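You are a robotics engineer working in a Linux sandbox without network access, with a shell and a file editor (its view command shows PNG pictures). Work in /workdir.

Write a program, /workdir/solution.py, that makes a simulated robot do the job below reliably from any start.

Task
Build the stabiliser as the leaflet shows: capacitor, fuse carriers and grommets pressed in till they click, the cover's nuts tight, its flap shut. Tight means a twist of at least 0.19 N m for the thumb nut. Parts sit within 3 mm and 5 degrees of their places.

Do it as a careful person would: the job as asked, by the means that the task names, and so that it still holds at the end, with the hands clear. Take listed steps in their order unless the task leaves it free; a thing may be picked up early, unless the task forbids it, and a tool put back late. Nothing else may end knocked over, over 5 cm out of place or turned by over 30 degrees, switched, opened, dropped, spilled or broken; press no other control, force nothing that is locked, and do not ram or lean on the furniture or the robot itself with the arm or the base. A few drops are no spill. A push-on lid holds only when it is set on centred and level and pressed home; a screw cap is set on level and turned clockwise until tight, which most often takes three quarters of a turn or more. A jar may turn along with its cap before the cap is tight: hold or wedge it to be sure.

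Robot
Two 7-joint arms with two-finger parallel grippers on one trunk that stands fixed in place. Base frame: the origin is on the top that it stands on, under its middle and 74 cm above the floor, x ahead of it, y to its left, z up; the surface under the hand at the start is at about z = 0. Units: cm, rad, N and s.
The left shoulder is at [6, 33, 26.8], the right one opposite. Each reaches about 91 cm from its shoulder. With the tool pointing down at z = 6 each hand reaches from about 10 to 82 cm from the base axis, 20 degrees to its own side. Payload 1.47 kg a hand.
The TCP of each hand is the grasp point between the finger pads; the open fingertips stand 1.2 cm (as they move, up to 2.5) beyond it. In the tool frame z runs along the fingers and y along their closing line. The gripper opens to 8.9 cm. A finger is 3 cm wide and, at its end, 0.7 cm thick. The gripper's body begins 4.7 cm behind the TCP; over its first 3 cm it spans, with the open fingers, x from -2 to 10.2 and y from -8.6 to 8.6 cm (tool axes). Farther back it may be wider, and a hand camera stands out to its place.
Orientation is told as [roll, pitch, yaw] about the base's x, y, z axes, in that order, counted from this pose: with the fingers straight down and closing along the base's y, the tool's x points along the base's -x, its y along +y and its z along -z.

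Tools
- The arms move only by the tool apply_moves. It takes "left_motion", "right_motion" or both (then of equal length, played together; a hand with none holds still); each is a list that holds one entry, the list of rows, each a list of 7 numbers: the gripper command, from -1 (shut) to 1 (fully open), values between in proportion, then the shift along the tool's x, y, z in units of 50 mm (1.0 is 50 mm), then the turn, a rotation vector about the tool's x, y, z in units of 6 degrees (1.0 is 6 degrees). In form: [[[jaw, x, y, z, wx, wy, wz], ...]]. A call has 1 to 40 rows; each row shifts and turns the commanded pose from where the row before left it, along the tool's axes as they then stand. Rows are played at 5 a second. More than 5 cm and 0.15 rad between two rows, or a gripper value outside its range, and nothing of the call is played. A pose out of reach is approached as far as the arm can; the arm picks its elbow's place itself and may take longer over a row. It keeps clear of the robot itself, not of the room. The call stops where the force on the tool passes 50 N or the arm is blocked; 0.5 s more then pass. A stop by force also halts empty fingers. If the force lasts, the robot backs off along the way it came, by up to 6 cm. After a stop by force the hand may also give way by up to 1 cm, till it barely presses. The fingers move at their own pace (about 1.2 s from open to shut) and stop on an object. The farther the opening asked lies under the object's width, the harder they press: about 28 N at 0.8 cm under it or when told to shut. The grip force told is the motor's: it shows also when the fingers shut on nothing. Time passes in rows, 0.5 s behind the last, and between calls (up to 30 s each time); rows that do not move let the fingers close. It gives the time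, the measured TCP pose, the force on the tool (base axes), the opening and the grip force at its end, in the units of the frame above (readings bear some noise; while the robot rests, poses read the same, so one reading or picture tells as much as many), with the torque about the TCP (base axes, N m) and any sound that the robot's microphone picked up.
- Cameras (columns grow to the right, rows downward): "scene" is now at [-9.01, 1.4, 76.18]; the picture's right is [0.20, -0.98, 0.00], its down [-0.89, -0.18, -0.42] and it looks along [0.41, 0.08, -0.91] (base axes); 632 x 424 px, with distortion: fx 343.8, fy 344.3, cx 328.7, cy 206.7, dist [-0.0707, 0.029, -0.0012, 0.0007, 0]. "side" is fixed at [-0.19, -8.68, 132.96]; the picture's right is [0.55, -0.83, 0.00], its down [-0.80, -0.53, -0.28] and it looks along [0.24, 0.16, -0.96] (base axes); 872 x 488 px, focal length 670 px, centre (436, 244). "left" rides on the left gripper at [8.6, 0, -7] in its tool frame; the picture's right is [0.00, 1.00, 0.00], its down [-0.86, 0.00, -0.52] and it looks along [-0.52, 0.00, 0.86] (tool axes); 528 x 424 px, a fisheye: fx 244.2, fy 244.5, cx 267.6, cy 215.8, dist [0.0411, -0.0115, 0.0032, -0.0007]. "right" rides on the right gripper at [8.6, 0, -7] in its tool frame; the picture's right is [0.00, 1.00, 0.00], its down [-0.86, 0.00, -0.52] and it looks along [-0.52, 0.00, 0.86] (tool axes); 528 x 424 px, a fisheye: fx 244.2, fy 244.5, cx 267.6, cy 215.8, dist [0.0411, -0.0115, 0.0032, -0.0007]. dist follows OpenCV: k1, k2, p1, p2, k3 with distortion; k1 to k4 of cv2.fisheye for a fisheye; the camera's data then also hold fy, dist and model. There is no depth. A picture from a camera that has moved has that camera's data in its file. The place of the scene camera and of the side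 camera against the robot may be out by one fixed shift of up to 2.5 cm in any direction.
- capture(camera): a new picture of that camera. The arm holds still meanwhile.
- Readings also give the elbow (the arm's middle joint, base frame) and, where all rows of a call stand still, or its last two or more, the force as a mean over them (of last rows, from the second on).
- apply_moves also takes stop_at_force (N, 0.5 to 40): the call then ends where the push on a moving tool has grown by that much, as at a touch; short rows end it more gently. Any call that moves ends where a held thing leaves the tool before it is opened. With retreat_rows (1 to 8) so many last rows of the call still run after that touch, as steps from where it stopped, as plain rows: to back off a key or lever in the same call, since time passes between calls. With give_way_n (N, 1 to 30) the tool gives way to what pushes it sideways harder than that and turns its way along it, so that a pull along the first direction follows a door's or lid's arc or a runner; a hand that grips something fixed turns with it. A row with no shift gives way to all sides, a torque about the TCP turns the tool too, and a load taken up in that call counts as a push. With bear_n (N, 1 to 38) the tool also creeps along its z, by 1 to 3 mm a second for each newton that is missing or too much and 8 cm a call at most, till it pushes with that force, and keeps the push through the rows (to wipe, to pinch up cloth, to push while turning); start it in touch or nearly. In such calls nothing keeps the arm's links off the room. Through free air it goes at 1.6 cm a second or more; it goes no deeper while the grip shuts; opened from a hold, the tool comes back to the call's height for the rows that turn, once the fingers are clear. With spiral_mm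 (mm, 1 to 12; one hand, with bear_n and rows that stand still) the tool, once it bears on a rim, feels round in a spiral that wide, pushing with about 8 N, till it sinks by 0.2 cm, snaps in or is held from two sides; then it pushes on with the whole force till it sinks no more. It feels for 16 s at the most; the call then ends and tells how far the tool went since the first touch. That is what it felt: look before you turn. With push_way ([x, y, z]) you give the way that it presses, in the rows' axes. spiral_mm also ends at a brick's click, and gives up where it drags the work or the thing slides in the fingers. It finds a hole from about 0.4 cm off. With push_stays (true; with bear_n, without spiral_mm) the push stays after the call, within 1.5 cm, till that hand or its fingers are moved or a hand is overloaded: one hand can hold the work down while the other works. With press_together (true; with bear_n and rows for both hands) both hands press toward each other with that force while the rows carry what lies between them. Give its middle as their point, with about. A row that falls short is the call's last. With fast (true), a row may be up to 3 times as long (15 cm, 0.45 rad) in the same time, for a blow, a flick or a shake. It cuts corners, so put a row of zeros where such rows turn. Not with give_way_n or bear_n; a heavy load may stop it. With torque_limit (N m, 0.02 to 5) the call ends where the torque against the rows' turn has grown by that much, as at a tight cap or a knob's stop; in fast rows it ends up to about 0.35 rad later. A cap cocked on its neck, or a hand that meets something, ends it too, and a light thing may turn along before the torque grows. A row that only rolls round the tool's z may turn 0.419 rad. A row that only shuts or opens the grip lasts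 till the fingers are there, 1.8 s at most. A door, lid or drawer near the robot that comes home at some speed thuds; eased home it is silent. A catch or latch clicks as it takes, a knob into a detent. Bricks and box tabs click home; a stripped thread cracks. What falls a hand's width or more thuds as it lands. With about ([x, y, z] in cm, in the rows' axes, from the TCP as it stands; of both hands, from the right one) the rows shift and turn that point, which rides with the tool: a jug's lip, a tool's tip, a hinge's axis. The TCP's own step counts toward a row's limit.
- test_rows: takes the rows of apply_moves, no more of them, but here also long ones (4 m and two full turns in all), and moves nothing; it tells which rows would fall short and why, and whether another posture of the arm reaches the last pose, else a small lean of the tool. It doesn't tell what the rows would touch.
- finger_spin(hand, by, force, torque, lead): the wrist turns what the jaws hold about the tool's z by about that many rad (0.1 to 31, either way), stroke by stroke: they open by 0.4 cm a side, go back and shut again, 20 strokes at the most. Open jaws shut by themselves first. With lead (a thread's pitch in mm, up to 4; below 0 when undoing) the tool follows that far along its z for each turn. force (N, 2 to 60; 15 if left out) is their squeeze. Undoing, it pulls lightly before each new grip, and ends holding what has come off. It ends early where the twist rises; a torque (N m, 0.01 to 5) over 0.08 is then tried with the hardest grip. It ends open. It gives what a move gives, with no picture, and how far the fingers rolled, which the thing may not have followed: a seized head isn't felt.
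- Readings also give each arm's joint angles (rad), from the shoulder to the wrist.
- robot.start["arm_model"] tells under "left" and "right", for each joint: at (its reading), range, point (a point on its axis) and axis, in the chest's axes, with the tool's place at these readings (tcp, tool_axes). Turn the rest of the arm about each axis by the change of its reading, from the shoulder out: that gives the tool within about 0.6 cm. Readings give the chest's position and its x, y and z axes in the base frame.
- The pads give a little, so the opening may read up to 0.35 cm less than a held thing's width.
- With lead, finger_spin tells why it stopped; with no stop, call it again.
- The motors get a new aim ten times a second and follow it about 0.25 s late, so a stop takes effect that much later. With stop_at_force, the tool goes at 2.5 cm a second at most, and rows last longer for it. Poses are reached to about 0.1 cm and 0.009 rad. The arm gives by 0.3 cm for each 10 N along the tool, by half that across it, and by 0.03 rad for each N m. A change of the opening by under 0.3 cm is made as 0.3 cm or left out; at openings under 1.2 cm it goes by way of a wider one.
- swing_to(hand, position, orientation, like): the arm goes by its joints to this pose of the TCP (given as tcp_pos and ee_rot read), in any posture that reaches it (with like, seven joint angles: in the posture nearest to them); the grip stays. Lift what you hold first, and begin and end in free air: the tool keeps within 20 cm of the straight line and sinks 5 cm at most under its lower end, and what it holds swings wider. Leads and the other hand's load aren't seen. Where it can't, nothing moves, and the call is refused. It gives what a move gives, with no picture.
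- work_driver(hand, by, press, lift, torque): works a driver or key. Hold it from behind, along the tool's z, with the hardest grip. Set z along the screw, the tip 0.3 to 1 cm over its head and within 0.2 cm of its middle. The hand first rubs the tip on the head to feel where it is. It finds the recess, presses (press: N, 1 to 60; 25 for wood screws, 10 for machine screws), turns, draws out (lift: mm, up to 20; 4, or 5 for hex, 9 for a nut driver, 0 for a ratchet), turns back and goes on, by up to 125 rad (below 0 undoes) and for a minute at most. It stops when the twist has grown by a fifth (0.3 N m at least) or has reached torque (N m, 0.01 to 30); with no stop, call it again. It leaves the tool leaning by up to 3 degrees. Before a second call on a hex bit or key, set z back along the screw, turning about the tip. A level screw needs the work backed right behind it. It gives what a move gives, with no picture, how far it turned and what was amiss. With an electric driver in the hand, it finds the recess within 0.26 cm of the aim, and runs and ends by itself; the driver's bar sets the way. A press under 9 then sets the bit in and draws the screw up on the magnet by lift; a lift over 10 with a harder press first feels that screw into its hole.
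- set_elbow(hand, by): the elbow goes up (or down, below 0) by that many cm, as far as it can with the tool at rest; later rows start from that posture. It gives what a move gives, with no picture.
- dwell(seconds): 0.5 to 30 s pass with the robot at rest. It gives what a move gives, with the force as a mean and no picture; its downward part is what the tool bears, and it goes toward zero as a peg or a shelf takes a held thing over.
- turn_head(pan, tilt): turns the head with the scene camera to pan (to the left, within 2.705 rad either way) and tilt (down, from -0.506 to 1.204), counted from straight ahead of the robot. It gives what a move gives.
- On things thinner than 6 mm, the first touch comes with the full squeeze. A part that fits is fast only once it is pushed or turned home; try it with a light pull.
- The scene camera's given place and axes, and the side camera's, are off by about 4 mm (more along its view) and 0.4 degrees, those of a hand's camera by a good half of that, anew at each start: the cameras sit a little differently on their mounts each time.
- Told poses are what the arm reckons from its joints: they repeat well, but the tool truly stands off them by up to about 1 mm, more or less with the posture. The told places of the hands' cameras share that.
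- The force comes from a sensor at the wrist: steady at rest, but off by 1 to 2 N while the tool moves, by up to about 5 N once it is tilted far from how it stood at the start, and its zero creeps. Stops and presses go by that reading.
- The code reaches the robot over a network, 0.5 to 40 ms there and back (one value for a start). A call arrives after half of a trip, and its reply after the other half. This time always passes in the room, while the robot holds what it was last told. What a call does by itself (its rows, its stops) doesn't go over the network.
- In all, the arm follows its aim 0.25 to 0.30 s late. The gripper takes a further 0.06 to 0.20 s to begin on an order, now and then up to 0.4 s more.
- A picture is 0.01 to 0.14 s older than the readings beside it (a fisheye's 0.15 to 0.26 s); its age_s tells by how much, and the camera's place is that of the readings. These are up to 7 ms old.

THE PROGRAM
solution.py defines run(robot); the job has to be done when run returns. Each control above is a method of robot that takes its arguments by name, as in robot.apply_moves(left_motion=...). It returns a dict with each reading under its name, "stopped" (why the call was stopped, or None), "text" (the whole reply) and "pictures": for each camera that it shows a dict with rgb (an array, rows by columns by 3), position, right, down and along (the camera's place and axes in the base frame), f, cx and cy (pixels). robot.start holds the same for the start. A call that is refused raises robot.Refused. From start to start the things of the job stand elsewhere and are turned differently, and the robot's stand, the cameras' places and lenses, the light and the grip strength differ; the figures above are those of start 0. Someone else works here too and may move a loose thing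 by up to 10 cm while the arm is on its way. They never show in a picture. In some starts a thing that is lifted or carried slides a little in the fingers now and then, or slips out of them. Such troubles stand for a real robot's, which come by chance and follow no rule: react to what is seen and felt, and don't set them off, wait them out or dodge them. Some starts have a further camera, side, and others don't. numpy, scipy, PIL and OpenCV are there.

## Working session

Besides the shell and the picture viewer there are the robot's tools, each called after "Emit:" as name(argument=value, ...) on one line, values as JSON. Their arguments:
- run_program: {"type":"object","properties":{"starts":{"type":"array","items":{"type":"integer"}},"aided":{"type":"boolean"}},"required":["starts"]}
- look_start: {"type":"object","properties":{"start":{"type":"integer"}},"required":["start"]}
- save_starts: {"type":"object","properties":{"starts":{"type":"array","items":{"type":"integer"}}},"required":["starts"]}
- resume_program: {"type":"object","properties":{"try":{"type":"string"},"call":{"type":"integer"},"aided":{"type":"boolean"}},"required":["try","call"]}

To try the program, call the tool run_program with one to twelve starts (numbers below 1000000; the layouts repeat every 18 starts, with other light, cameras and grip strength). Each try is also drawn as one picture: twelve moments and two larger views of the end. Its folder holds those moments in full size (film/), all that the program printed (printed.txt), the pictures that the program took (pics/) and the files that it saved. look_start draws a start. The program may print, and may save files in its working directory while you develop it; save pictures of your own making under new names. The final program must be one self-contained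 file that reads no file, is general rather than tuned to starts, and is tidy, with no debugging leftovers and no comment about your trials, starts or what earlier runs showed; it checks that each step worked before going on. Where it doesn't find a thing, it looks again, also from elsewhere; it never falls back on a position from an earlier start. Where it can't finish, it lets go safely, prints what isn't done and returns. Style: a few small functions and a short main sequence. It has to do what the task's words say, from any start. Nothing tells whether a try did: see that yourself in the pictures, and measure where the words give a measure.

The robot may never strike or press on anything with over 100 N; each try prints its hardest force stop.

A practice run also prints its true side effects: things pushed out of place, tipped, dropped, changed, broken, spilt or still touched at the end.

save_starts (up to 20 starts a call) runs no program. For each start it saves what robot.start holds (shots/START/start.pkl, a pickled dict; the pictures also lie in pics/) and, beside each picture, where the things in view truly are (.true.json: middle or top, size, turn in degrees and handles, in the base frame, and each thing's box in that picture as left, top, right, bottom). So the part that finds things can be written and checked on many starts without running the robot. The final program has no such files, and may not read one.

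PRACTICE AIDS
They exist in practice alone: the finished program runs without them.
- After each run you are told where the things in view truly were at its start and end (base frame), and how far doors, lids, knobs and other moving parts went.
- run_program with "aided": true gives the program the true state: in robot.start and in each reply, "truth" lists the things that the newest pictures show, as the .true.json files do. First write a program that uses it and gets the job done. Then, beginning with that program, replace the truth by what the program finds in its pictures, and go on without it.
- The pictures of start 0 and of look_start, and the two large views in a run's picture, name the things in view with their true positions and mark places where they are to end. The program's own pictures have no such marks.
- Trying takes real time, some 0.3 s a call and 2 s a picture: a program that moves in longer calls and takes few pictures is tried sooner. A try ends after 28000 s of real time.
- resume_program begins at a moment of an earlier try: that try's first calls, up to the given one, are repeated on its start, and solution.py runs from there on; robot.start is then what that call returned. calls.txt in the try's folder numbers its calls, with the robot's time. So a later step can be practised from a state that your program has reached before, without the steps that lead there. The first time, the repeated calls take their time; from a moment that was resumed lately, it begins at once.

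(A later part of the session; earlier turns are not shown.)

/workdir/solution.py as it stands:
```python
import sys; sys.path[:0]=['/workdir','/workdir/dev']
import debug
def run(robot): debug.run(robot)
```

Emit:
run_program(starts=[3000,3001,3003,3005,3007,3008,3009,3011,3015], aided=true)

```text
start 3000: the program ran to its end; ended at 1231 s after 697 calls; force stops 0; side effects: none; picture: runs/036_start3000/film.png
truly, at the start (base frame, cm): stabiliser case middle [32.5, 6.6, 4.1], turned -97.0 degrees; painted cover middle [31.1, -32.6, 3.3], turned 102.0 degrees; capacitor middle [42.2, 1.5, 2.3], turned -19.0 degrees; fuse carrier middle [40.5, 24.5, 1.0], turned -108.0 degrees; fuse carrier middle [51.3, 22.3, 1.0], turned -16.0 degrees; cable grommet middle [32.6, -8.4, 1.2], turned -80.0 degrees; cable grommet middle [18.9, 14.4, 1.2], turned 131.0 degrees; thumb nut middle [47.8, 5.0, 0.7], turned 32.0 degrees; thumb nut middle [41.2, -13.1, 0.7], turned 99.0 degrees; leaflet middle [66.8, 6.2, 13.3], turned -86.0 degrees; fuse flap middle [36.0, -36.1, 6.1], turned to 109.9 degrees (shut 0.0, open 110.0); punch holder middle [45.1, 45.0, 2.8], turned -90.0 degrees; stripper plate middle [35.6, 40.0, 0.5], turned -90.0 degrees; die plate middle [26.6, 40.0, 0.7], turned -90.0 degrees
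truly, at the end (base frame, cm): stabiliser case middle [28.4, 10.6, 4.1], turned -97.0 degrees; painted cover middle [31.1, -32.6, 3.3], turned 102.0 degrees; capacitor middle [29.0, 3.6, 3.2], turned 27.0 degrees; fuse carrier middle [40.5, 24.5, 1.0], turned -108.0 degrees; fuse carrier middle [51.3, 22.3, 1.0], turned -16.0 degrees; cable grommet middle [32.6, -8.4, 1.2], turned -80.0 degrees; cable grommet middle [18.9, 14.4, 1.2], turned 131.0 degrees; thumb nut middle [47.8, 5.0, 0.7], turned 32.0 degrees; thumb nut middle [41.2, -13.1, 0.7], turned 99.0 degrees; fuse flap middle [36.0, -36.1, 6.1], turned to 109.9 degrees (shut 0.0, open 110.0)
truly, parts that move: fuse flap turns from 0 (shut) to 110 (open) degrees: 109.9 at the start, 109.9 to 109.9 on the way, 109.9 at the end

start 3001: the program ran to its end; ended at 1147 s after 432 calls; force stops 0; side effects: none; picture: runs/036_start3001/film.png
truly, at the start (base frame, cm): stabiliser case middle [19.2, 6.7, 4.1], turned 103.0 degrees; painted cover middle [26.4, -24.0, 3.2], turned 1.0 degrees; capacitor middle [28.4, 29.9, 2.3], turned 170.0 degrees; fuse carrier middle [34.9, -11.2, 1.0], turned -160.0 degrees; fuse carrier middle [38.3, -3.2, 1.0], turned 19.0 degrees; cable grommet middle [23.8, 29.2, 1.2], turned 14.0 degrees; cable grommet middle [30.3, 37.7, 1.2], turned 75.0 degrees; thumb nut middle [36.9, 7.8, 0.7], turned -29.0 degrees; thumb nut middle [43.1, -42.6, 0.7], turned 124.0 degrees; leaflet middle [58.7, 4.4, 13.3], turned -93.0 degrees; punch holder middle [40.1, 50.0, 2.8], turned -90.0 degrees; stripper plate middle [30.6, 45.0, 0.5], turned -90.0 degrees; fuse flap middle [21.6, -27.9, 5.8], turned to 110.7 degrees (shut 0.0, open 110.0); die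 plate middle [21.6, 45.0, 0.7], turned -90.0 degrees
truly, at the end (base frame, cm): stabiliser case middle [23.3, 10.8, 4.1], turned 103.0 degrees; painted cover middle [23.3, 10.8, 8.0], turned 12.0 degrees; capacitor middle [20.4, 17.1, 3.1], turned -105.0 degrees; fuse carrier middle [23.8, 8.7, 4.1], turned -77.0 degrees; fuse carrier middle [24.7, 4.8, 4.1], turned 103.0 degrees; cable grommet middle [27.8, 13.2, 4.5], turned -77.0 degrees; cable grommet middle [26.7, 17.7, 4.5], turned 103.0 degrees; thumb nut middle [25.4, 1.4, 7.6], turned -71.0 degrees; thumb nut middle [21.2, 20.1, 7.6], turned -127.0 degrees
truly, parts that move: fuse flap turns from 0 (shut) to 110 (open) degrees: 110.7 at the start, -0 to 114.8 on the way, -0 at the end

start 3003: the program ran to its end; ended at 1640 s after 680 calls; force stops 0; side effects: none; picture: runs/036_start3003/film.png
truly, at the start (base frame, cm): stabiliser case middle [24.1, 0.1, 4.1], turned -89.0 degrees; painted cover middle [37.3, -28.5, 2.5], turned -108.0 degrees; capacitor middle [35.4, 9.2, 2.3], turned 113.0 degrees; fuse carrier middle [38.5, 30.8, 1.0], turned -109.0 degrees; fuse carrier middle [36.4, 18.9, 1.0], turned -136.0 degrees; cable grommet middle [17.9, 16.3, 1.2], turned 76.0 degrees; cable grommet middle [10.5, -3.0, 1.2], turned 143.0 degrees; thumb nut middle [43.3, 1.7, 0.7], turned 75.0 degrees; thumb nut middle [46.6, -15.8, 0.7], turned 74.0 degrees; fuse flap middle [35.1, -22.4, 4.9], turned to 115.0 degrees (shut 0.0, open 110.0); leaflet middle [61.4, -8.0, 13.3], turned -90.0 degrees; stripper plate middle [35.6, 40.0, 0.5], turned -90.0 degrees; punch holder middle [45.1, 45.0, 2.8], turned -90.0 degrees; die plate middle [26.6, 40.0, 0.7], turned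 -90.0 degrees
truly, at the end (base frame, cm): stabiliser case middle [24.1, 0.0, 4.1], turned -89.0 degrees; painted cover middle [24.2, 0.0, 8.0], turned -179.0 degrees; capacitor middle [25.6, -6.8, 3.1], turned -167.0 degrees; fuse carrier middle [24.1, 2.1, 4.1], turned -89.0 degrees; fuse carrier middle [24.0, 6.1, 4.1], turned 91.0 degrees; cable grommet middle [19.3, -6.1, 4.5], turned 91.0 degrees; cable grommet middle [19.2, -1.5, 4.5], turned 91.0 degrees; thumb nut middle [24.2, -9.6, 7.6], turned 21.0 degrees; thumb nut middle [23.9, 9.6, 7.6], turned 175.0 degrees
truly, parts that move: fuse flap turns from 0 (shut) to 110 (open) degrees: 115 at the start, -0 to 115 on the way, -0 at the end

start 3005: the program did not end by itself; ended at 887 s after 435 calls; force stops 0; side effects: none; picture: runs/036_start3005/film.png
truly, at the start (base frame, cm): stabiliser case middle [34.8, -12.6, 4.1], turned -92.0 degrees; painted cover middle [31.2, -44.5, 2.8], turned 108.0 degrees; capacitor middle [25.8, 3.3, 2.3], turned 39.0 degrees; fuse carrier middle [25.1, -9.4, 1.0], turned -43.0 degrees; fuse carrier middle [3.9, 23.9, 1.0], turned 90.0 degrees; cable grommet middle [11.9, 0.9, 1.2], turned 128.0 degrees; cable grommet middle [35.4, 5.3, 1.2], turned -49.0 degrees; thumb nut middle [0.8, -18.7, 0.7], turned 101.0 degrees; thumb nut middle [28.8, -39.0, 0.7], turned 162.0 degrees; leaflet middle [56.1, 0.9, 13.3], turned -96.0 degrees; fuse flap middle [36.7, -48.3, 4.4], turned to 115.0 degrees (shut 0.0, open 110.0)
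truly, at the end (base frame, cm): stabiliser case middle [34.8, -12.5, 4.1], turned -92.0 degrees; painted cover middle [34.9, -12.6, 8.0], turned 178.0 degrees; capacitor middle [36.0, -19.4, 3.1], turned 21.0 degrees; fuse carrier middle [35.0, -10.4, 4.2], turned 88.0 degrees; fuse carrier middle [35.1, -6.4, 4.1], turned 88.0 degrees; cable grommet middle [29.9, -13.8, 4.5], turned -92.0 degrees; cable grommet middle [29.8, -18.4, 4.5], turned -92.0 degrees; thumb nut middle [0.8, -18.7, 0.7], turned 101.0 degrees; thumb nut middle [28.8, -39.0, 0.7], turned 162.0 degrees; fuse flap middle [40.1, -8.8, 10.3], turned to 115.0 degrees (shut 0.0, open 110.0); leaflet middle [56.1, 0.9, 13.3], turned -96.0 degrees
truly, parts that move: fuse flap turns from 0 (shut) to 110 (open) degrees: 115 at the start, 115 to 115 on the way, 115 at the end

start 3007: the program ran to its end; ended at 1843 s after 708 calls; force stops 0; side effects: none; picture: runs/036_start3007/film.png
truly, at the start (base frame, cm): stabiliser case middle [25.0, 11.9, 4.1], turned 56.0 degrees; painted cover middle [47.2, -28.6, 2.1], turned 139.0 degrees; capacitor middle [31.6, 33.3, 2.3], turned -72.0 degrees; fuse carrier middle [43.1, 8.2, 1.0], turned 51.0 degrees; fuse carrier middle [36.7, 4.9, 1.0], turned -4.0 degrees; cable grommet middle [6.2, 19.9, 1.2], turned 73.0 degrees; cable grommet middle [42.3, 40.4, 1.2], turned 170.0 degrees; thumb nut middle [43.0, -3.8, 0.7], turned -87.0 degrees; thumb nut middle [51.7, -2.3, 0.7], turned -95.0 degrees; punch holder middle [45.1, 55.0, 2.8], turned -90.0 degrees; stripper plate middle [35.6, 50.0, 0.5], turned -90.0 degrees; die plate middle [26.6, 50.0, 0.7], turned -90.0 degrees; leaflet middle [62.5, 70.0, 13.3], turned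 -90.0 degrees; leaflet middle [64.7, 13.9, 13.3], turned -89.0 degrees
truly, at the end (base frame, cm): stabiliser case middle [24.5, 16.6, 4.1], turned 80.0 degrees; painted cover middle [24.6, 16.5, 8.0], turned -10.0 degrees; capacitor middle [24.3, 23.5, 3.1], turned 4.0 degrees; fuse carrier middle [24.2, 14.5, 4.1], turned 80.0 degrees; fuse carrier middle [23.5, 10.5, 4.1], turned 80.0 degrees; cable grommet middle [29.6, 17.1, 4.5], turned -100.0 degrees; cable grommet middle [30.3, 21.7, 4.5], turned 80.0 degrees; thumb nut middle [22.9, 7.1, 7.6], turned 127.0 degrees; thumb nut middle [26.2, 26.0, 7.6], turned 56.0 degrees
truly, parts that move: fuse flap turns from 0 (shut) to 110 (open) degrees: 114.1 at the start, -0 to 115 on the way, -0 at the end

start 3008: the program ran to its end; ended at 1492 s after 604 calls; force stops 0; side effects: none; picture: runs/036_start3008/film.png
truly, at the start (base frame, cm): stabiliser case middle [23.5, -5.2, 4.1], turned 144.0 degrees; painted cover middle [45.6, -45.4, 2.1], turned -158.0 degrees; capacitor middle [28.6, 10.7, 2.3], turned -139.0 degrees; fuse carrier middle [41.0, 21.1, 2.4], turned -78.0 degrees; fuse carrier middle [22.2, 23.8, 1.0], turned 136.0 degrees; cable grommet middle [39.6, 32.4, 1.2], turned 33.0 degrees; cable grommet middle [41.4, -6.3, 1.2], turned 157.0 degrees; thumb nut middle [40.4, -16.0, 0.7], turned 9.0 degrees; thumb nut middle [50.1, -19.3, 0.7], turned 38.0 degrees; fuse flap middle [48.7, -39.8, 4.4], turned to 114.1 degrees (shut 0.0, open 110.0); leaflet middle [61.2, 13.5, 13.3], turned -94.0 degrees; stripper plate middle [35.6, 40.0, 0.5], turned -90.0 degrees; die plate middle [26.6, 40.0, 0.7], turned -90.0 degrees; punch holder middle [45.1, 45.0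, 2.8], turned -90.0 degrees
truly, at the end (base frame, cm): stabiliser case middle [22.9, -5.6, 4.1], turned 149.0 degrees; painted cover middle [23.0, -5.5, 8.0], turned 59.0 degrees; capacitor middle [16.4, -3.3, 3.1], turned -63.0 degrees; fuse carrier middle [28.2, -8.7, 4.1], turned 149.0 degrees; fuse carrier middle [24.7, -6.7, 4.1], turned -31.0 degrees; cable grommet middle [20.3, 1.7, 4.5], turned -31.0 degrees; cable grommet middle [24.2, -0.7, 4.5], turned 149.0 degrees; thumb nut middle [31.2, -10.5, 7.6], turned 20.0 degrees; thumb nut middle [14.7, -0.7, 7.6], turned 78.0 degrees
truly, parts that move: fuse flap turns from 0 (shut) to 110 (open) degrees: 114.1 at the start, -0 to 115 on the way, -0 at the end

start 3009: the program ran to its end; ended at 1180 s after 449 calls; force stops 0; side effects: none; picture: runs/036_start3009/film.png
truly, at the start (base frame, cm): stabiliser case middle [20.9, 13.0, 4.1], turned -89.0 degrees; painted cover middle [27.8, -34.6, 2.1], turned 144.0 degrees; capacitor middle [32.8, 8.0, 2.3], turned -139.0 degrees; fuse carrier middle [8.6, 21.7, 1.0], turned 160.0 degrees; fuse carrier middle [8.6, 8.8, 1.0], turned -47.0 degrees; cable grommet middle [34.7, 41.5, 1.2], turned 119.0 degrees; cable grommet middle [30.7, 18.1, 1.2], turned 54.0 degrees; thumb nut middle [30.1, -8.6, 0.7], turned -153.0 degrees; thumb nut middle [36.1, -17.1, 0.7], turned 41.0 degrees; leaflet middle [53.4, 16.9, 13.3], turned -89.0 degrees; punch holder middle [35.1, 55.0, 2.8], turned -90.0 degrees; stripper plate middle [25.6, 50.0, 0.5], turned -90.0 degrees; die plate middle [16.6, 50.0, 0.7], turned -90.0 degrees; fuse flap middle [34.2, -34.3, 4.4], turned to 114.1 degrees (shut 0.0, open 110.0)
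truly, at the end (base frame, cm): stabiliser case middle [20.9, 13.0, 4.1], turned -89.0 degrees; painted cover middle [20.9, 12.9, 8.0], turned -179.0 degrees; capacitor middle [22.4, 6.2, 3.1], turned -89.0 degrees; fuse carrier middle [20.9, 15.1, 4.1], turned 91.0 degrees; fuse carrier middle [20.8, 19.1, 4.1], turned 91.0 degrees; cable grommet middle [16.1, 6.9, 4.5], turned -90.0 degrees; cable grommet middle [16.0, 11.5, 4.5], turned 90.0 degrees; thumb nut middle [20.8, 22.6, 7.6], turned 110.0 degrees; thumb nut middle [21.0, 3.4, 7.6], turned 20.0 degrees
truly, parts that move: fuse flap turns from 0 (shut) to 110 (open) degrees: 114.1 at the start, -0 to 115 on the way, -0 at the end

start 3011: the program ran to its end; ended at 1516 s after 634 calls; force stops 0; side effects: none; picture: runs/036_start3011/film.png
truly, at the start (base frame, cm): stabiliser case middle [6.5, 14.9, 4.1], turned -164.0 degrees; painted cover middle [38.4, -33.3, 2.8], turned -171.0 degrees; capacitor middle [36.4, -13.3, 2.3], turned -68.0 degrees; fuse carrier middle [35.9, -0.8, 1.0], turned -105.0 degrees; fuse carrier middle [24.3, 18.8, 1.0], turned 4.0 degrees; cable grommet middle [33.4, -3.9, 1.2], turned -4.0 degrees; cable grommet middle [44.5, -1.9, 1.2], turned -75.0 degrees; thumb nut middle [43.0, -31.3, 0.7], turned 147.0 degrees; thumb nut middle [21.5, -45.7, 0.7], turned 156.0 degrees; leaflet middle [59.7, 6.5, 13.3], turned -94.0 degrees; fuse flap middle [41.8, -28.7, 5.9], turned to 105.7 degrees (shut 0.0, open 110.0); punch holder middle [40.1, 40.0, 2.8], turned -90.0 degrees; stripper plate middle [30.6, 35.0, 0.5], turned -90.0 degrees; die plate middle [21.6, 35.0, 0.7], turned -90.0 degrees
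truly, at the end (base frame, cm): stabiliser case middle [18.1, 6.8, 4.1], turned 150.0 degrees; painted cover middle [18.1, 6.9, 8.0], turned 60.0 degrees; capacitor middle [11.6, 9.0, 3.1], turned -60.0 degrees; fuse carrier middle [23.4, 3.7, 4.1], turned 150.0 degrees; fuse carrier middle [20.0, 5.8, 4.2], turned 150.0 degrees; cable grommet middle [19.4, 11.8, 4.5], turned -30.0 degrees; cable grommet middle [15.4, 14.1, 4.5], turned 150.0 degrees; thumb nut middle [26.4, 2.0, 7.6], turned 138.0 degrees; thumb nut middle [9.8, 11.7, 7.6], turned 139.0 degrees
truly, parts that move: fuse flap turns from 0 (shut) to 110 (open) degrees: 105.7 at the start, -0 to 110.5 on the way, -0 at the end

start 3015: the program ran to its end; ended at 1242 s after 492 calls; force stops 0; side effects: none; picture: runs/036_start3015/film.png
truly, at the start (base frame, cm): stabiliser case middle [24.0, -0.1, 4.1], turned -118.0 degrees; painted cover middle [46.9, -41.6, 2.1], turned -85.0 degrees; capacitor middle [21.1, 17.0, 2.3], turned -44.0 degrees; fuse carrier middle [34.8, 8.5, 1.8], turned 18.0 degrees; fuse carrier middle [36.8, 3.4, 1.0], turned -170.0 degrees; cable grommet middle [25.1, 24.0, 1.2], turned 86.0 degrees; cable grommet middle [46.7, -1.3, 1.2], turned 34.0 degrees; thumb nut middle [44.5, -40.2, 0.7], turned 142.0 degrees; thumb nut middle [39.5, -12.5, 0.7], turned -146.0 degrees; fuse flap middle [42.5, -36.9, 4.4], turned to 115.0 degrees (shut 0.0, open 110.0); stripper plate middle [35.6, 40.0, 0.5], turned -90.0 degrees; die plate middle [26.6, 40.0, 0.7], turned -90.0 degrees; punch holder middle [45.1, 45.0, 2.8], turned -90.0 degrees; leaflet middle [67.1, 4.8, 13.3], turned -93.0 degrees
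truly, at the end (base frame, cm): stabiliser case middle [24.0, -0.1, 4.1], turned -118.0 degrees; painted cover middle [24.0, 0.0, 8.0], turned 152.0 degrees; capacitor middle [22.1, -6.8, 3.1], turned -50.0 degrees; fuse carrier middle [26.9, 5.3, 4.1], turned 62.0 degrees; fuse carrier middle [24.9, 1.8, 4.2], turned -118.0 degrees; cable grommet middle [16.9, -3.1, 4.5], turned 62.0 degrees; cable grommet middle [19.1, 0.9, 4.5], turned -118.0 degrees; thumb nut middle [19.6, -8.6, 7.6], turned 179.0 degrees; thumb nut middle [28.5, 8.4, 7.6], turned -81.0 degrees
truly, parts that move: fuse flap turns from 0 (shut) to 110 (open) degrees: 115 at the start, -0 to 115 on the way, -0 at the end
```

```bash
cd /workdir && cp final_034.py solution.py; tail -5 runs/036_start3005/log.txt | cut -c1-300; cat runs/036_start3005/printed.txt | tail -20; echo; cat tools/lg; tools/lg 036 900 | grep -E "####|!|MOVE|REF|LEANT|push" | cut -c1-260
```

```text
  match [0.3s] case n=3 c=[ 40.96 -16.78   6.63] up=[0. 0. 1.] q=0.17 s=[90]
  refine [0.3s] case c=[ 35.41 -12.59   6.62] yaw=-91.8 up=[0. 0. 1.] share=0.82 moved=[ 0.04 -0.13 -0.  ] [-0.  -0.  -0.6] truth [34.8, -12.5, 4.1] yaw -92.0 tilt 0
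  refine [0.2s] case c=[  2.58 -36.16   6.62] yaw=49.8 up=[-0. -0.  1.] share=0.10 moved=[-0.24  0.35 -0.  ] [-0.   0.  -5.1] truth [34.8, -12.5, 4.1] yaw -92.0 tilt 0
  refine [0.2s] case c=[ 41.13 -16.96   6.63] yaw=-169.8 up=[ 0. -0.  1.] share=0.20 moved=[ 0.16 -0.18  0.  ] [0.  0.  0.2] truth [34.8, -12.5, 4.1] yaw -92.0 tilt 0
  refine [0.2s] case c=[ 35.45 -12.53   6.63] yaw=-91.8 up=[-0. -0.  1.] share=0.87 moved=[0.11 0.02 0.  ] [-0.  0.  0.] truth [34.8, -12.5, 4.1] yaw -92.0 tilt 0

#!/bin/bash
# short log of runs: tools/lg 020
for d in /workdir/runs/$1*; do echo "#### ${d##*/}"; grep -E "^==|TROUBLE|OFFER|INJECT drop|SNATCH|INCASE|PUSHHOME|MOVECASE|leant|REFUSED|Error|^Stopped" $d/log.txt | sed -E 's/  TROUBLE (Trouble )?/!/; s/  OFFER/o/; s/  INJECT drop .* (u=\S+).*/DROP \1/; s/.*SNATCH (\S+).*/snatch \1/; s/.*INCASE .*local (\[[^]]*\]).*/incase \1/; s/.*PUSHHOME/push/; s/.*MOVECASE.*/MOVE/; s/.*INCASE nothing/incase none/; s/.*injected.*//; s/== STEP /\n/; s/ cpu.*//; s/^#[0-9]+ swing_to REFUSED (.{25}).*/REF \1/; s/NoWay the arm finds no free way.*/nw/; s/ < \[.(\w+).*/<\1/; s/^#([0-9]+) .*leant(.{60}).*/LEANT \1 \2/' | uniq -c | sed -E 's/^ *1 //; s/^ *([0-9]+) (.*)/\2 x\1/' | tr '\n' ';' | sed -E 's/;;+/\n/g; s/^;//' | cut -c1-${2:-600}; echo; done
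#### 036_start3000
press_in capacitor call 4;!the part slipped<take;incase none;!no capacitor is to be seen<find;incase none;!no capacitor is to be seen<find;incase none;!no capacitor is to be seen<find;MOVE;incase none;!no capacitor is to be seen<find;incase none;!no capacitor 
#### 036_start3001
press_in capacitor call 4;MOVE;o 1.37 b1.36 s0.17 +
press_in fuse carrier call 133;o 0.95 b0.44 +;push
#### 036_start3003
press_in fuse carrier call 137;!the fingers missed the fuse carrier<pick;incase none;!the part slipped<take x2;incase none;o 0.70 +
press_in grommet call 411;REF it found no way there; no x2;o 1.54 +
screw_on thumb nut call 493;!the part slipped<take;incase none;o 1.24 b0.66 +
#### 036_start3005
press_in capacitor call 4;!the fingers missed the capacitor<pick;incase none;o 1.28 b0.11 +
press_in fuse carrier call 196;!nw x3;!NoWay no arm can get there<first_of;snatch 8.9;!the fingers met something<pick;incase none;!nw x3;!NoWay no arm can get there<first_of;snatch 8.9;o 0.64 +
#### 036_start3007
press_in fuse carrier call 87;o 0.56 +;push
put_on cover call 247;!the fingers missed the cover<pick;o 0.05 +
screw_on thumb nut call 322;o 1.14 b0.60 +;!the nut slides over the thread<screw_on;incase [-9.51  0.09  8.85];!NoWay no arm can get there<first_of;snatch 3.1;!the part slipped<take;MOVE;o 1.94 b1.93 s1.73 s1.68 -;o 1.94 b1.90 s1.90 s1.87 -;o 1.94 b1.94 s2.01 
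#### 036_start3008
press_in capacitor call 4;!the fingers missed the capacitor<pick;incase none;o 1.28 b0.11 +
press_in fuse carrier call 142;REF it found no way there; no;!the part slipped<take;incase none;o 1.06 b1.04 s0.54 +
press_in fuse carrier call 255;o 1.15 b0.90 s0.92 s0.98 -;o 1.26 b1.21 s1.12 s0.88 -;o 1.31 b1.29 s0.85 s0.77 -;!the fuse carrier does not go in<offer;!NoWay no arm can get there<first_of;incase [-4.19  0.09  3.78];!NoWay no arm can get there<first_of;snatch 6
#### 036_start3009
press_in fuse carrier call 85;!NoWay no arm can get there<first_of;snatch 8.6;o 0.71 +
press_in fuse carrier call 153;!NoWay no arm can get there<first_of;snatch 6.1;o 0.69 +
put_on cover call 266;!the fingers missed the cover<pick;o -0.07 +
#### 036_start3011
press_in capacitor call 4;!nw x2;MOVE;!the fingers missed the capacitor<pick;incase none;o 0.32 +
press_in fuse carrier call 241;!the fingers met something<pick;incase none;!the fingers met something<pick x2;incase none;o 0.57 +
#### 036_start3015
press_in fuse carrier call 84;!the fingers met something<pick;incase none;o 0.63 +
press_in grommet call 249;!the fingers missed the grommet<pick;incase none;o 2.63 x0.11 +
```

```bash
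cd /workdir && grep -nE "STEP|TROUBLE|PROBE|OFFER|PUSH|heard|Stopped|INCASE|SNATCH" runs/036_start3000/log.txt | cut -c1-220 | head -70
```

```text
6:== STEP press_in capacitor call 4 cpu 1
105:  PROBE feel 6N end [ 0.03 -0.05  2.1 ] tilt [-0.1  0.1 -0.2] F [-0.3 -0.1 -0.5]  
107:  TROUBLE Trouble the part slipped < ['take', 'line', 'line']
163:  search_case [4.0s] INCASE nothing
205:  TROUBLE Trouble no capacitor is to be seen < ['find', 'fetch', 'press_in']
272:  search_case [3.1s] INCASE nothing
298:  TROUBLE Trouble no capacitor is to be seen < ['find', 'fetch', 'press_in']
354:  search_case [3.6s] INCASE nothing
398:  TROUBLE Trouble no capacitor is to be seen < ['find', 'fetch', 'press_in']
518:  search_case [3.1s] INCASE nothing
533:  TROUBLE Trouble no capacitor is to be seen < ['find', 'fetch', 'press_in']
593:  search_case [3.3s] INCASE nothing
639:  TROUBLE Trouble no capacitor is to be seen < ['find', 'fetch', 'press_in']
709:  search_case [4.3s] INCASE [28.88  3.99  4.88] local [6.5  1.3  4.88] truth [29.0, 3.6, 3.2] yaw 27.0 tilt 0
710:  TROUBLE NoWay no arm can get there < ['first_of', 'approach', 'pick']
711:  snatches [55.3s] SNATCH 4.2 left w3.0; 4.2 right w3.0; 4.3 left w3.6
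716:  TROUBLE Trouble the capacitor has moved < ['pick', 'fetch', 'press_in']
776:  search_case [2.9s] INCASE nothing
816:  TROUBLE Trouble no capacitor is to be seen < ['find', 'fetch', 'press_in']
886:  search_case [3.2s] INCASE nothing
887:  TROUBLE Trouble no capacitor is to be seen < ['find', 'fetch', 'press_in']
946:  search_case [3.2s] INCASE nothing
987:  TROUBLE Trouble no capacitor is to be seen < ['find', 'fetch', 'press_in']
1056:  search_case [3.0s] INCASE nothing
1069:  TROUBLE Trouble no capacitor is to be seen < ['find', 'fetch', 'press_in']
1070:Stopped: no capacitor is to be seen. Not done: capacitor, fuse carrier 1, fuse carrier 2, grommet 1, grommet 2, cover, thumb nut 1, thumb nut 2, flap.
```

```bash
cd /workdir && sed -n 92,112p runs/036_start3000/log.txt | cut -c1-330; sed -n 150,164p runs/036_start3000/log.txt | cut -c1-230; dmesg 2>/dev/null | tail -5; free -m; cat /sys/fs/cgroup/memory.events /sys/fs/cgroup/memory.peak /sys/fs/cgroup/memory.max 2>/dev/null; tools/lg 036_start3007 2500; tools/lg 036_start3008 2500
```

```text
#71 capture right (136s)
  refine [0.1s] capacitor c=[42.21  1.53  2.25] yaw=30.7 up=[0. 0. 1.] share=0.81 moved=[ 0.01  0.01 -0.  ] [0.  0.  2.4] truth [42.2, 1.5, 2.3] yaw -19.0 tilt 0
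#72 apply r t=112.8 p=[42.2, 1.52, 10.27] F=[-0.7, -0.1, -0.4] w=3.76    
#73 apply r t=115.5 p=[42.14, 1.55, 5.24] F=[-0.6, -0.4, -0.1] w=3.76  {'stop_at_force': 8}  
#74 apply r t=117.1 p=[42.13, 1.54, 5.23] F=[-0.7, -0.5, 0.1] w=2.75    
#75 apply r t=119.0 p=[42.11, 1.54, 12.26] F=[-0.5, 0.0, -0.8] w=2.75    
#76 swing r t=120.9 p=[32.78, -2.83, 15.04] F=[-0.4, -0.1, -0.2] w=2.72 dq=0.12 q=[ 0.73 -0.12  0.12  2.41  0.02  0.85 -0.62]   
#77 dwell r t=122.0 p=[32.8, -2.79, 15.07] F=[-0.6, -0.1, -0.3] w=2.72  {'seconds': 0.5}  
#78 capture right (148s)
  refine [0.0s] capacitor c=[32.83 -2.67 11.96] yaw=83.1 up=[-0.01  0.    1.  ] share=0.50 moved=[ 0.02  0.06 -0.13] [-0.4  0.2 -0. ] truth [32.8, -2.7, 12.0] yaw 29.0 tilt 0
  refine [0.0s] case c=[32.53  6.63  4.1 ] yaw=-96.8 up=[-0. -0.  1.] share=0.92 moved=[ 0.04 -0.02  0.  ] [ 0.  0. -0.] truth [32.5, 6.6, 4.1] yaw -97.0 tilt 0
#79 apply r t=123.1 p=[33.08, -0.39, 14.97] F=[-0.4, -0.2, -0.5] w=2.72    
#80 apply r t=127.9 p=[33.06, -0.37, 8.13] F=[-0.3, -0.1, -0.5] w=2.72  {'stop_at_force': 6}  
  PROBE feel 6N end [ 0.03 -0.05  2.1 ] tilt [-0.1  0.1 -0.2] F [-0.3 -0.1 -0.5]  
#81 apply r t=129.5 p=[33.04, -0.32, 7.9] F=[-0.7, 0.0, 0.0] w=0.0  {'stop_at_force': 5} STOP stopped in row 5 (right hand): the force on the tool changed by as muc 
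  TROUBLE Trouble the part slipped < ['take', 'line', 'line']
#82 apply r t=131.7 p=[33.08, -0.34, 16.09] F=[-1.0, 0.2, -0.5] w=0.0    
#83 swing r t=134.5 p=[33.97, -33.02, 49.97] F=[-0.5, -0.1, -0.3] w=0.0 dq=0.02 q=[ 0.02 -0.48 -0.02  1.69 -0.01  1.93 -2.35]   
#84 swing l t=136.2 p=[37.52, 16.27, 22.06] F=[0.0, 0.1, 0.2] w=8.87 dq=0.02 q=[ 0.13  0.01  0.07  2.09  0.42  1.57 -2.53]   
#85 dwell r t=137.3 p=[33.98, -33.0, 49.98] F=[-0.4, -0.2, -0.1] w=0.0  {'seconds': 0.5}  
#86 capture left (165s)
  match [0.3s] capacitor n=3 c=[10.38 30.76  2.25] up=[0. 0. 1.] q=0.21 s=[199, 149]
#115 swing r t=183.9 p=[37.51, 9.1, 14.07] F=[-0.1, 0.1, -0.2] w=0.0 dq=0.05 q=[ 0.81  0.36 -0.03  1.85  0.45  1.1  -2.08]   
#116 dwell r t=184.9 p=[37.47, 9.09, 14.15] F=[-0.1, 0.1, 0.1] w=0.0  {'seconds': 0.5}  
#117 capture right (225s)
#118 swing r t=186.9 p=[36.97, 1.66, 14.15] F=[-0.5, 0.1, -0.5] w=0.0 dq=0.00 q=[ 0.64  0.31  0.08  1.89  0.25  1.26 -2.53]   
#119 dwell r t=188.0 p=[36.99, 1.7, 14.16] F=[-0.4, 0.3, -0.2] w=0.0  {'seconds': 0.5}  
#120 capture right (230s)
  refine [0.1s] case c=[32.5   6.66  4.1 ] yaw=-96.7 up=[-0. -0.  1.] share=0.92 moved=[-0.04 -0.02  0.  ] [-0.  -0.  -0.1] truth [32.5, 6.6, 4.1] yaw -97.0 tilt 0
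  match [0.4s] capacitor n=2 c=[33.08  0.56  4.87] up=[-0.03  0.    1.  ] q=0.15 s=[33, -3] ground
  match [0.5s] capacitor n=2 c=[34.87  9.7   6.2 ] up=[ 0.34 -0.17  0.92] q=-0.15 s=[-30, -61] ground
  match [0.5s] capacitor n=2 c=[34.08  0.3   5.18] up=[ 0.24 -0.42  0.88] q=0.10 s=[13, 9] ground
  match [0.4s] capacitor n=2 c=[33.16  0.26  4.88] up=[0.02 0.02 1.  ] q=0.14 s=[30, -107] ground
  match [0.4s] capacitor n=2 c=[39.12  8.41  8.38] up=[0.23 0.6  0.77] q=0.05 s=[2, 2] ground
  search_case [4.0s] INCASE nothing
#121 swing r t=194.4 p=[27.26, 33.3, 11.48] F=[-0.3, 0.0, -0.2] w=0.0 dq=0.02 q=[ 1.22  0.65  0.03  1.59  0.22  0.53 -0.51]   
               total        used        free      shared  buff/cache   available
Mem:            3984         361        3567          13         294        3622
Swap:              0           0           0
#### 036_start3007
press_in capacitor call 4;o 0.33 +
press_in fuse carrier call 87;o 0.56 +;push
press_in fuse carrier call 128;o 0.58 +
press_in grommet call 173;o 2.97 x1.06 +
press_in grommet call 220;o 1.42 +
put_on cover call 247;!the fingers missed the cover<pick;o 0.05 +
screw_on thumb nut call 322;o 1.14 b0.60 +;!the nut slides over the thread<screw_on;incase [-9.51  0.09  8.85];!NoWay no arm can get there<first_of;snatch 3.1;!the part slipped<take;MOVE;o 1.94 b1.93 s1.73 s1.68 -;o 1.94 b1.90 s1.90 s1.87 -;o 1.94 b1.94 s2.01 s2.04 -;!the thumb nut does not go in<offer;incase [-9.39  0.07  8.86];!NoWay no arm can get there<first_of;snatch 3.4;o 0.63 +
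screw_on thumb nut call 668;o 0.63 +
shut_flap  call 696;== END call 708;

#### 036_start3008
press_in capacitor call 4;!the fingers missed the capacitor<pick;incase none;o 1.28 b0.11 +
inspect  call 136
press_in fuse carrier call 142;REF it found no way there; no;!the part slipped<take;incase none;o 1.06 b1.04 s0.54 +
inspect  call 249
press_in fuse carrier call 255;o 1.15 b0.90 s0.92 s0.98 -;o 1.26 b1.21 s1.12 s0.88 -;o 1.31 b1.29 s0.85 s0.77 -;!the fuse carrier does not go in<offer;!NoWay no arm can get there<first_of;incase [-4.19  0.09  3.78];!NoWay no arm can get there<first_of;snatch 6.3;REF it found no way there; no;o 0.59 +
inspect  call 410
press_in grommet call 416;o 1.50 +
press_in grommet call 443;o 2.66 x0.44 +
put_on cover call 473;o 1.82 b1.81 s0.18 +
screw_on thumb nut call 500;o 1.20 b1.11 s0.58 +
screw_on thumb nut call 562;o 1.18 b1.11 s0.56 +
shut_flap  call 592;== END call 604;
```

```bash
cd /workdir && cat src/d_fitting.py
```

```text
# ---------------------------------------------------------------------------- fitting shapes to pictures

def about(pose, point, steps):
    """The pose, shifted and turned about one of its points by steps in the room's axes."""
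    pivot = shift(*np.moveaxis(place(pose, [point])[..., 0, :], -1, 0))
    return pivot @ nudge(steps) @ inv(pivot) @ pose


def judge(kind, views, spot, count=26):
    """A function that scores poses near a spot by the colours, and tells how much of what it might score that is."""
    samples, limit = [], 0
    for view in views:
        steps = np.linspace(-1, 1, count) * (1.1 * kind.size + 0.7) * view.focus[0] / norm(spot - origin(view.pose))
        pixels = view.project(spot) + np.reshape(np.meshgrid(steps, steps), (2, -1)).T
        pixels = pixels[view.read(view.clear, pixels)]
        colours, usual, behind = (view.read(image, pixels) for image in (view.colour, view.usual, view.depth))
        table = {name: evidence(colours, usual, name) for name in set(kind.rough.paints)}
        gains = np.array([table[name] for name in kind.rough.paints[:-1]] + [0 * usual])
        samples.append((origin(view.pose), view.rays(pixels), behind, gains))
        limit += np.max([table[name] for name, _ in kind.signs if name in table], 0, initial=0).sum()

    def verdict(poses):
        total, area = 0, 0
        for eye, rays, behind, gains in samples:
            depth, paint = kind.rough.cast(poses, eye, rays)
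            paint[depth > behind + 0.4] = -1
            total, area = total + gains[paint, np.arange(len(rays))].sum(1), area + (paint >= 0).sum(1)
        return total / (np.maximum(area, limit) + 10), total
    return verdict


def shows(views, thing):
    """How well a thing explains the colours at its place."""
    return judge(thing.kind, views, thing.centre)(thing.pose[None])[0][0]


def settle(kind, poses, ground):
    """The poses, lifted out of the table, or else set down on a thing."""
    if ground is None:
        return shift(z=-np.minimum(place(poses, kind.solid.corners)[..., 2].min(1), 0)) @ poses
    balls = kind.rough.balls(0.4)
    return shift(z=ground.kind.solid.support(place(inv(ground.pose) @ poses, balls[:, :3]), balls[:, 3])) @ poses


def match(kind, views, spot, heights=(0,), ground=None):
    """For each way that a thing may lie near a spot, the best first: its score, how well it explains the colours, and its pose.

    Given heights above the table to start from, or something that it has fallen on, the thing may also lie raised and tilted."""
    verdict, random = judge(kind, views, spot), np.random.default_rng(0)
    tilt = 0.3 if ground else 0.07 * any(heights)
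    spread = np.array([0.6, 0.6, 0.5 * any(heights), tilt, tilt, min(0.3, 1.2 / kind.size)])
    best = []
    for rest in kind.rests:
        poses = settle(kind, chain(shift(*spot[:2], np.array(heights)), around(18), rest), ground)
        score = verdict(poses)[1]
        for scale in np.repeat([1, 0.6, 0.35, 0.2, 0.1], 2 if tilt else 1):
            keep = np.argsort(-score)[:int(3 + 6 * scale)]
            fresh = about(poses[random.choice(keep, 50)], kind.solid.centre, random.normal(size=(50, 6)) * spread * scale)
            fresh[:len(keep)] = about(poses[keep], kind.solid.middle[0], [0, 0, 0, 0, 0, np.pi])
            fresh = settle(kind, fresh, ground)
            poses, score = np.vstack([poses[keep], fresh]), np.r_[score[keep], verdict(fresh)[1]]
        best.append(poses[score.argmax()])
    quality, score = verdict(np.array(best))
    return [(score[k], quality[k], best[k]) for k in np.argsort(-score)]


def trace(kind, pose, view, reach):
    """Points on the shape's visible edges, the ways across them, and the pixels at which the picture has them."""
    starts, ends = kind.strokes[reach > 2]
    points = (starts + ends) / 2
    pixels, along = view.project(place(pose, points)), view.project(place(pose, ends)) - view.project(place(pose, starts))
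    across = along[:, ::-1] * [1, -1] / (norm(along, axis=1, keepdims=True) + 1e-9)
    depths, paints = kind.solid.cast(pose[None], origin(view.pose), view.rays(pixels + np.multiply.outer([-0.5, 0.5], across)))
    sides = kind.solid.paints[paints]
    vague = np.isin(sides, ("shade", "blue"))
    keep = ((sides[0] != sides[1]) & (sides != "any").all(0) & ~vague.all(0) & (depths.max(0) > norm(place(pose, points) - origin(view.pose), axis=1) - 0.3)
            & view.read(view.clear, pixels + np.multiply.outer([-2, 2], across)).all(0) & (norm(along, axis=1) > 0.6))
    points, pixels, across, sides, vague = points[keep], pixels[keep], across[keep], sides[:, keep], vague[:, keep]
    if not len(points):
        return points, across, pixels
    offsets = np.arange(-reach - 1.5, reach + 1.6, 0.5)
    line = (pixels[:, None] + offsets[:, None] * across[:, None]).astype(np.float32)
    rgb, colours = (cv2.remap(image, line, None, cv2.INTER_CUBIC) for image in (view.rgb, view.colour))
    left, right = alike = np.full((2,) + line.shape[:2], 0.3)
    for name in set(sides[~vague]):
        alike[sides == name] = likeness(colours, name)[np.nonzero(sides == name)[1]] + 0.003
    lean = np.log(left / right)
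    slope = norm(rgb[:, 4:] - rgb[:, :-4], axis=-1)
    before, at, after = slope[:, :-2], slope[:, 1:-1], slope[:, 2:]
    merit = at * (at >= before) * (at > after) * np.clip(lean[:, 1:-5] - lean[:, 5:-1], 0, 1) * np.sqrt(left[:, :-6] * right[:, 6:])
    peak = offsets[3:-3] + 0.25 * (after - before) / np.maximum(2 * at - before - after, 1e-6)
    offset = np.where(merit.max(1) > 0.3, peak[np.arange(len(peak)), merit.argmax(1)], 99)
    return points, across, pixels + offset[:, None] * across


def refine(kind, pose, views, freedom, frame=None, mount=np.zeros(6), reaches=(6, 3, 2, 2)):
    """Pulls a pose on to the edges in the pictures, as far as its freedom in that frame lets it.

    Returns the pose, the share of its edges that were met, and a correction of the camera's mount within the given freedom."""
    frame = shift(*place(pose, [kind.solid.centre])[0]) if frame is None else frame
    scale, state = np.r_[freedom, mount], np.zeros(12)

    def seen(view, states):
        return view.pose @ inv(nudge(states[..., 6:] * mount)) @ inv(view.pose) @ frame @ nudge(states[..., :6] * freedom) @ inv(frame) @ pose

    for reach in reaches:
        traces = [trace(kind, seen(view, state), view, reach) for view in views]
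        weight = np.concatenate([np.full(len(points), 150 / (len(points) + 30)) for points, _, _ in traces])
        for tolerance in (0.8 * reach, 0.5 * reach + 0.5, 0.3 * reach + 0.9):
            states = state + 0.01 * np.eye(13, 12, -1)
            misfit = np.hstack([((view.project(place(seen(view, states), points)) - target) * across).sum(-1)
                                for view, (points, across, target) in zip(views, traces)])
            slopes = (misfit[1:] - misfit[0]) / 0.01
            pull = slopes * weight / (1 + (misfit[0] / tolerance) ** 2) ** 2
            state = state - np.linalg.solve(pull @ slopes.T + np.eye(12), pull @ misfit[0] + state)
    step = state * scale
    return frame @ nudge(step[:6]) @ inv(frame) @ pose, (abs(misfit[0]) < 1).sum() / (len(weight) + 5), nudge(step[6:])


def spots(kind, views, count):
    """The likeliest places for a thing, well inside the map: where a top view of it fits the maps of its telling colours, above all the last.

    A view counts for less where it shows no table round about, as something may stand in its way."""
    steps = np.arange(-int(kind.size / CELL) - 3, int(kind.size / CELL) + 4) * CELL
    rays = np.stack(np.meshgrid(steps, steps, [-200], indexing="ij"), -1).reshape(-1, 3)
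    tops = kind.rough.paints[kind.rough.cast(chain(around(24), kind.rests), [0, 0, 200], rays)[1]].reshape(-1, len(steps), len(steps))
    fits = []
    for colour, height in kind.signs:
        points, shown, seen = FLOOR + [0, 0, height], 0, 0.3
        for view in views:
            pixels = view.project(points)
            distance = norm(points - origin(view.pose), axis=-1)
            weight = view.read(view.clear, pixels) * (view.read(view.depth, pixels) > distance) * (30 / distance) ** 3
            weight *= 0.1 + ndimage.uniform_filter(view.read(view.green, pixels) * 1.0, len(steps) + 6) ** 2
            shown, seen = shown + weight * likeness(view.read(view.colour, pixels), colour), seen + weight
        fits.append(np.max([cv2.filter2D(shown / seen, -1, mask / mask.sum() - ~mask / (~mask).sum(), borderType=cv2.BORDER_CONSTANT)
                            for mask in tops == colour if mask.any()], 0).clip(0))
    fit = np.sqrt(fits[-1] * (0.75 * fits[0] + 0.25 * fits[-1]))
    peaks = (fit == ndimage.maximum_filter(fit, len(steps) // 4 + 2)) & (fit > 0.07) & (FLOOR[..., 1] < FLOOR[0, -1, 1] - 24)
    return FLOOR[peaks][np.argsort(-fit[peaks])[:count]] + [0, 0, kind.solid.centre[2]]


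def strays(kind, view, count=3):
    """The places on the view's background thing that show most of a part's colours."""
    gains = np.max([evidence(view.colour, view.usual, name) for name, _ in kind.signs], 0) * view.clear * (view.depth < 1e3)
    blobs = ndimage.gaussian_filter(gains.clip(0), 8)
    peaks = np.argwhere((blobs == ndimage.maximum_filter(blobs, 31)) & (blobs > 0.1) & (view.depth < 1e3))
    peaks = peaks[np.argsort(-blobs[tuple(peaks.T)])[:count]]
    return origin(view.pose) + view.rays(peaks[:, ::-1]) * (ndimage.minimum_filter(view.depth, 9)[tuple(peaks.T)][:, None] - 1.5)


def best_views(kind, views, spot, count=3):
    """The views that show most of what lies at a spot, and of the table around it."""
    inner, outer = spot + np.multiply.outer([0.6 * kind.size, kind.size + 1], around(12)[:, :3, 0])
    merit = np.array([view.read(view.clear, view.project(inner)).mean() * (0.3 + view.read(view.green, view.project(outer)).mean())
                      / norm(spot - origin(view.pose)) for view in views]) ** 2
    return [views[k] for k in np.argsort(-merit)[:count] if merit[k] >= 0.2 * merit.max()]
```

```bash
cd /workdir && n=$(grep -n "slides over" runs/036_start3007/log.txt | head -1 | cut -d: -f1); sed -n $((n-16)),$((n+8))p runs/036_start3007/log.txt | cut -c1-250; echo ...; n=$(grep -n "SNATCH" runs/036_start3007/log.txt | head -1 | cut -d: -f1); sed -n $((n-3)),$((n+14))p runs/036_start3007/log.txt | cut -c1-250
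```

```text
#367 apply r t=710.4 p=[43.0, -3.68, 9.82] F=[-0.5, -0.7, -0.9] w=2.48    
#368 swing r t=713.0 p=[17.96, 5.01, 18.74] F=[-0.5, -0.6, -1.0] w=2.48 dq=0.06 q=[ 1.21 -0.19  0.06  2.36  0.01  0.97  1.84]   
#369 dwell r t=714.0 p=[17.95, 5.01, 18.73] F=[-0.4, -0.8, -1.0] w=2.48  {'seconds': 0.5}  
#370 capture right (732s)
  refine [0.0s] thumb nut c=[17.92  4.98 16.61] yaw=-3.7 up=[ 0. -0.  1.] share=0.92 moved=[-0.06 -0.   -0.  ] [-0.1 -0.2 -0. ] truth [18.0, 4.9, 16.6] yaw -127.0 tilt 0
  refine [0.1s] case c=[24.57 12.21  6.62] yaw=56.2 up=[0. 0. 1.] share=0.82 moved=[ 0.    0.09 -0.  ] [-0.   0.   0.2] truth [25.1, 11.8, 4.1] yaw 56.0 tilt 0
#371 apply r t=715.1 p=[19.65, 3.96, 18.71] F=[-0.6, -0.7, -0.9] w=2.48    
#372 apply r t=719.9 p=[19.63, 4.0, 11.54] F=[-0.6, -0.5, -1.1] w=2.48  {'stop_at_force': 6}  
  PROBE feel 6N end [0.   0.04 1.82] tilt [ 0.1 -0.2  0.1] F [-0.6 -0.5 -1.1]  heard: snap
#373 apply r t=722.1 p=[19.64, 4.02, 10.86] F=[-0.6, -1.3, -0.6] w=2.48  {'stop_at_force': 3} STOP stopped in row 9 (right hand): the force on the tool changed by as muc 
  PROBE feel 3N end [0.02 0.04 1.14] tilt [ 0.1 -0.2  0.1] F [-0.6 -1.3 -0.6] stop heard: snap
#374 apply r t=724.2 p=[19.64, 3.97, 10.32] F=[-4.1, -9.3, 12.3] w=2.48  {'bear_n': 9, 'push_way': [0.003999989333341866, 0.001999982666698933, 0.9999900000273331]}  
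  PROBE bear b from [0.02 0.04 1.14] to [-0.02  0.02  0.6 ] F [-4.1 -9.3 12.3] None
  OFFER 1.14 b0.60 +
#375 apply r t=726.9 p=[19.54, 4.0, 9.7] F=[-0.8, -1.6, 0.2] w=2.44  {'stop_at_force': 3} STOP stopped in row 11 (right hand): the force on the tool changed by as mu 
  PROBE screw_on 3N end [-0.05  0.12 -0.02] tilt [ 0.1 -0.3  0. ] F [-0.8 -1.6  0.2] stop heard: snap
  TROUBLE Trouble the nut slides over the thread < ['screw_on', 'attempt', 'attempt']
#376 apply r t=728.9 p=[19.65, 4.01, 16.01] F=[0.5, 1.2, -12.7] w=2.6    
#377 swing r t=730.3 p=[42.76, -3.1, 10.53] F=[-6.7, 5.9, -0.3] w=2.39 dq=0.01 q=[0.67 0.18 0.01 2.2  0.01 0.75 1.62]   
#378 apply r t=731.2 p=[42.73, -3.14, 10.56] F=[-1.9, -0.4, -9.7] w=2.39  {'stop_at_force': 6} STOP stopped in row 2 (right hand): the force on the tool changed by as muc 
#379 apply r t=732.4 p=[42.69, -3.13, 10.6] F=[-1.2, 0.4, -10.5] w=2.39  {'stop_at_force': 3} STOP stopped in row 3 (right hand): the force on the tool changed by as muc 
#380 apply r t=733.8 p=[42.81, -3.1, 10.53] F=[-0.6, -0.6, -0.8] w=3.31    
#381 apply r t=735.9 p=[42.73, -3.16, 19.54] F=[-0.9, -0.8, -0.5] w=3.36    
#382 swing r t=740.6 p=[25.96, -33.03, 50.02] F=[-0.4, -1.0, -0.4] w=3.31 dq=0.04 q=[-0.51 -0.74  0.2   1.81  0.15  2.05 -1.86]   
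#383 swing l t=742.9 p=[23.34, 8.54, 24.21] F=[-0.4, -0.5, 0.6] w=2.05 dq=0.06 q=[ 1.09 -0.58  0.14  2.55 -0.35  1.25  1.85]   
...
  match [0.4s] thumb nut n=2 c=[42.62 -2.97  8.85] up=[-0.21  0.06 -0.98] q=0.45 s=[45, 44, 43] ground
  search_case [2.5s] INCASE [42.62 -2.97  8.85] local [-9.51  0.09  8.85] truth [42.6, -3.0, 8.2] yaw -159.0 tilt 0
  TROUBLE NoWay no arm can get there < ['first_of', 'approach', 'pick']
  snatches [55.6s] SNATCH 3.1 right w2.5; 3.2 left w2.6; 3.3 right w2.6
#422 swing r t=839.8 p=[42.94, -3.53, 17.82] F=[-0.4, -0.8, -0.8] w=3.36 dq=0.02 q=[ 0.65  0.07  0.02  2.11 -0.01  0.96 -1.41]   
#423 apply r t=840.9 p=[42.95, -3.52, 17.81] F=[-0.6, -0.8, -0.6] w=3.36    
#424 dwell r t=841.9 p=[42.94, -3.52, 17.81] F=[-0.6, -0.9, -0.7] w=3.36  {'seconds': 0.5}  
#425 capture right (932s)
#426 apply r t=843.7 p=[42.86, -3.52, 15.85] F=[-0.5, -0.9, -0.8] w=3.31    
#427 apply r t=846.4 p=[42.92, -3.43, 10.75] F=[-0.3, -0.8, -0.6] w=3.36  {'stop_at_force': 8}  
#428 apply r t=848.1 p=[42.92, -3.44, 10.76] F=[-1.0, -1.2, -0.3] w=2.48    
#429 apply r t=850.1 p=[42.9, -3.42, 17.65] F=[-1.3, 0.5, -12.5] w=2.44    
#430 swing r t=851.9 p=[32.21, 10.1, 13.78] F=[0.9, -2.7, -8.4] w=2.39 dq=0.04 q=[ 0.89  0.17  0.08  2.14  0.24  0.75 -1.46]   
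#431 swing r t=853.1 p=[20.14, 12.65, 12.12] F=[-2.3, -1.5, -1.9] w=0.0 dq=0.06 q=[ 1.25  0.14  0.01  2.2   0.04  0.75 -1.54]  STOP stopped (right hand): the held thing left the tool; the commanded pose ['stopped (right hand): the held thing left the
  TROUBLE Trouble the part slipped < ['take', 'swing', 'travel']
#432 apply r t=854.7 p=[20.43, 12.44, 15.75] F=[-0.4, -0.8, -0.7] w=0.0    
#433 swing r t=857.3 p=[36.51, -6.77, 31.93] F=[-0.4, -0.8, -0.8] w=0.0 dq=0.01 q=[ 0.55 -0.25  0.13  2.03  0.06  1.37 -1.67]   
#434 swing r t=859.2 p=[25.98, -32.97, 50.05] F=[-0.6, -1.0, -0.7] w=0.0 dq=0.04 q=[-0.52 -0.74  0.2   1.81  0.15  2.05 -1.86]   
```

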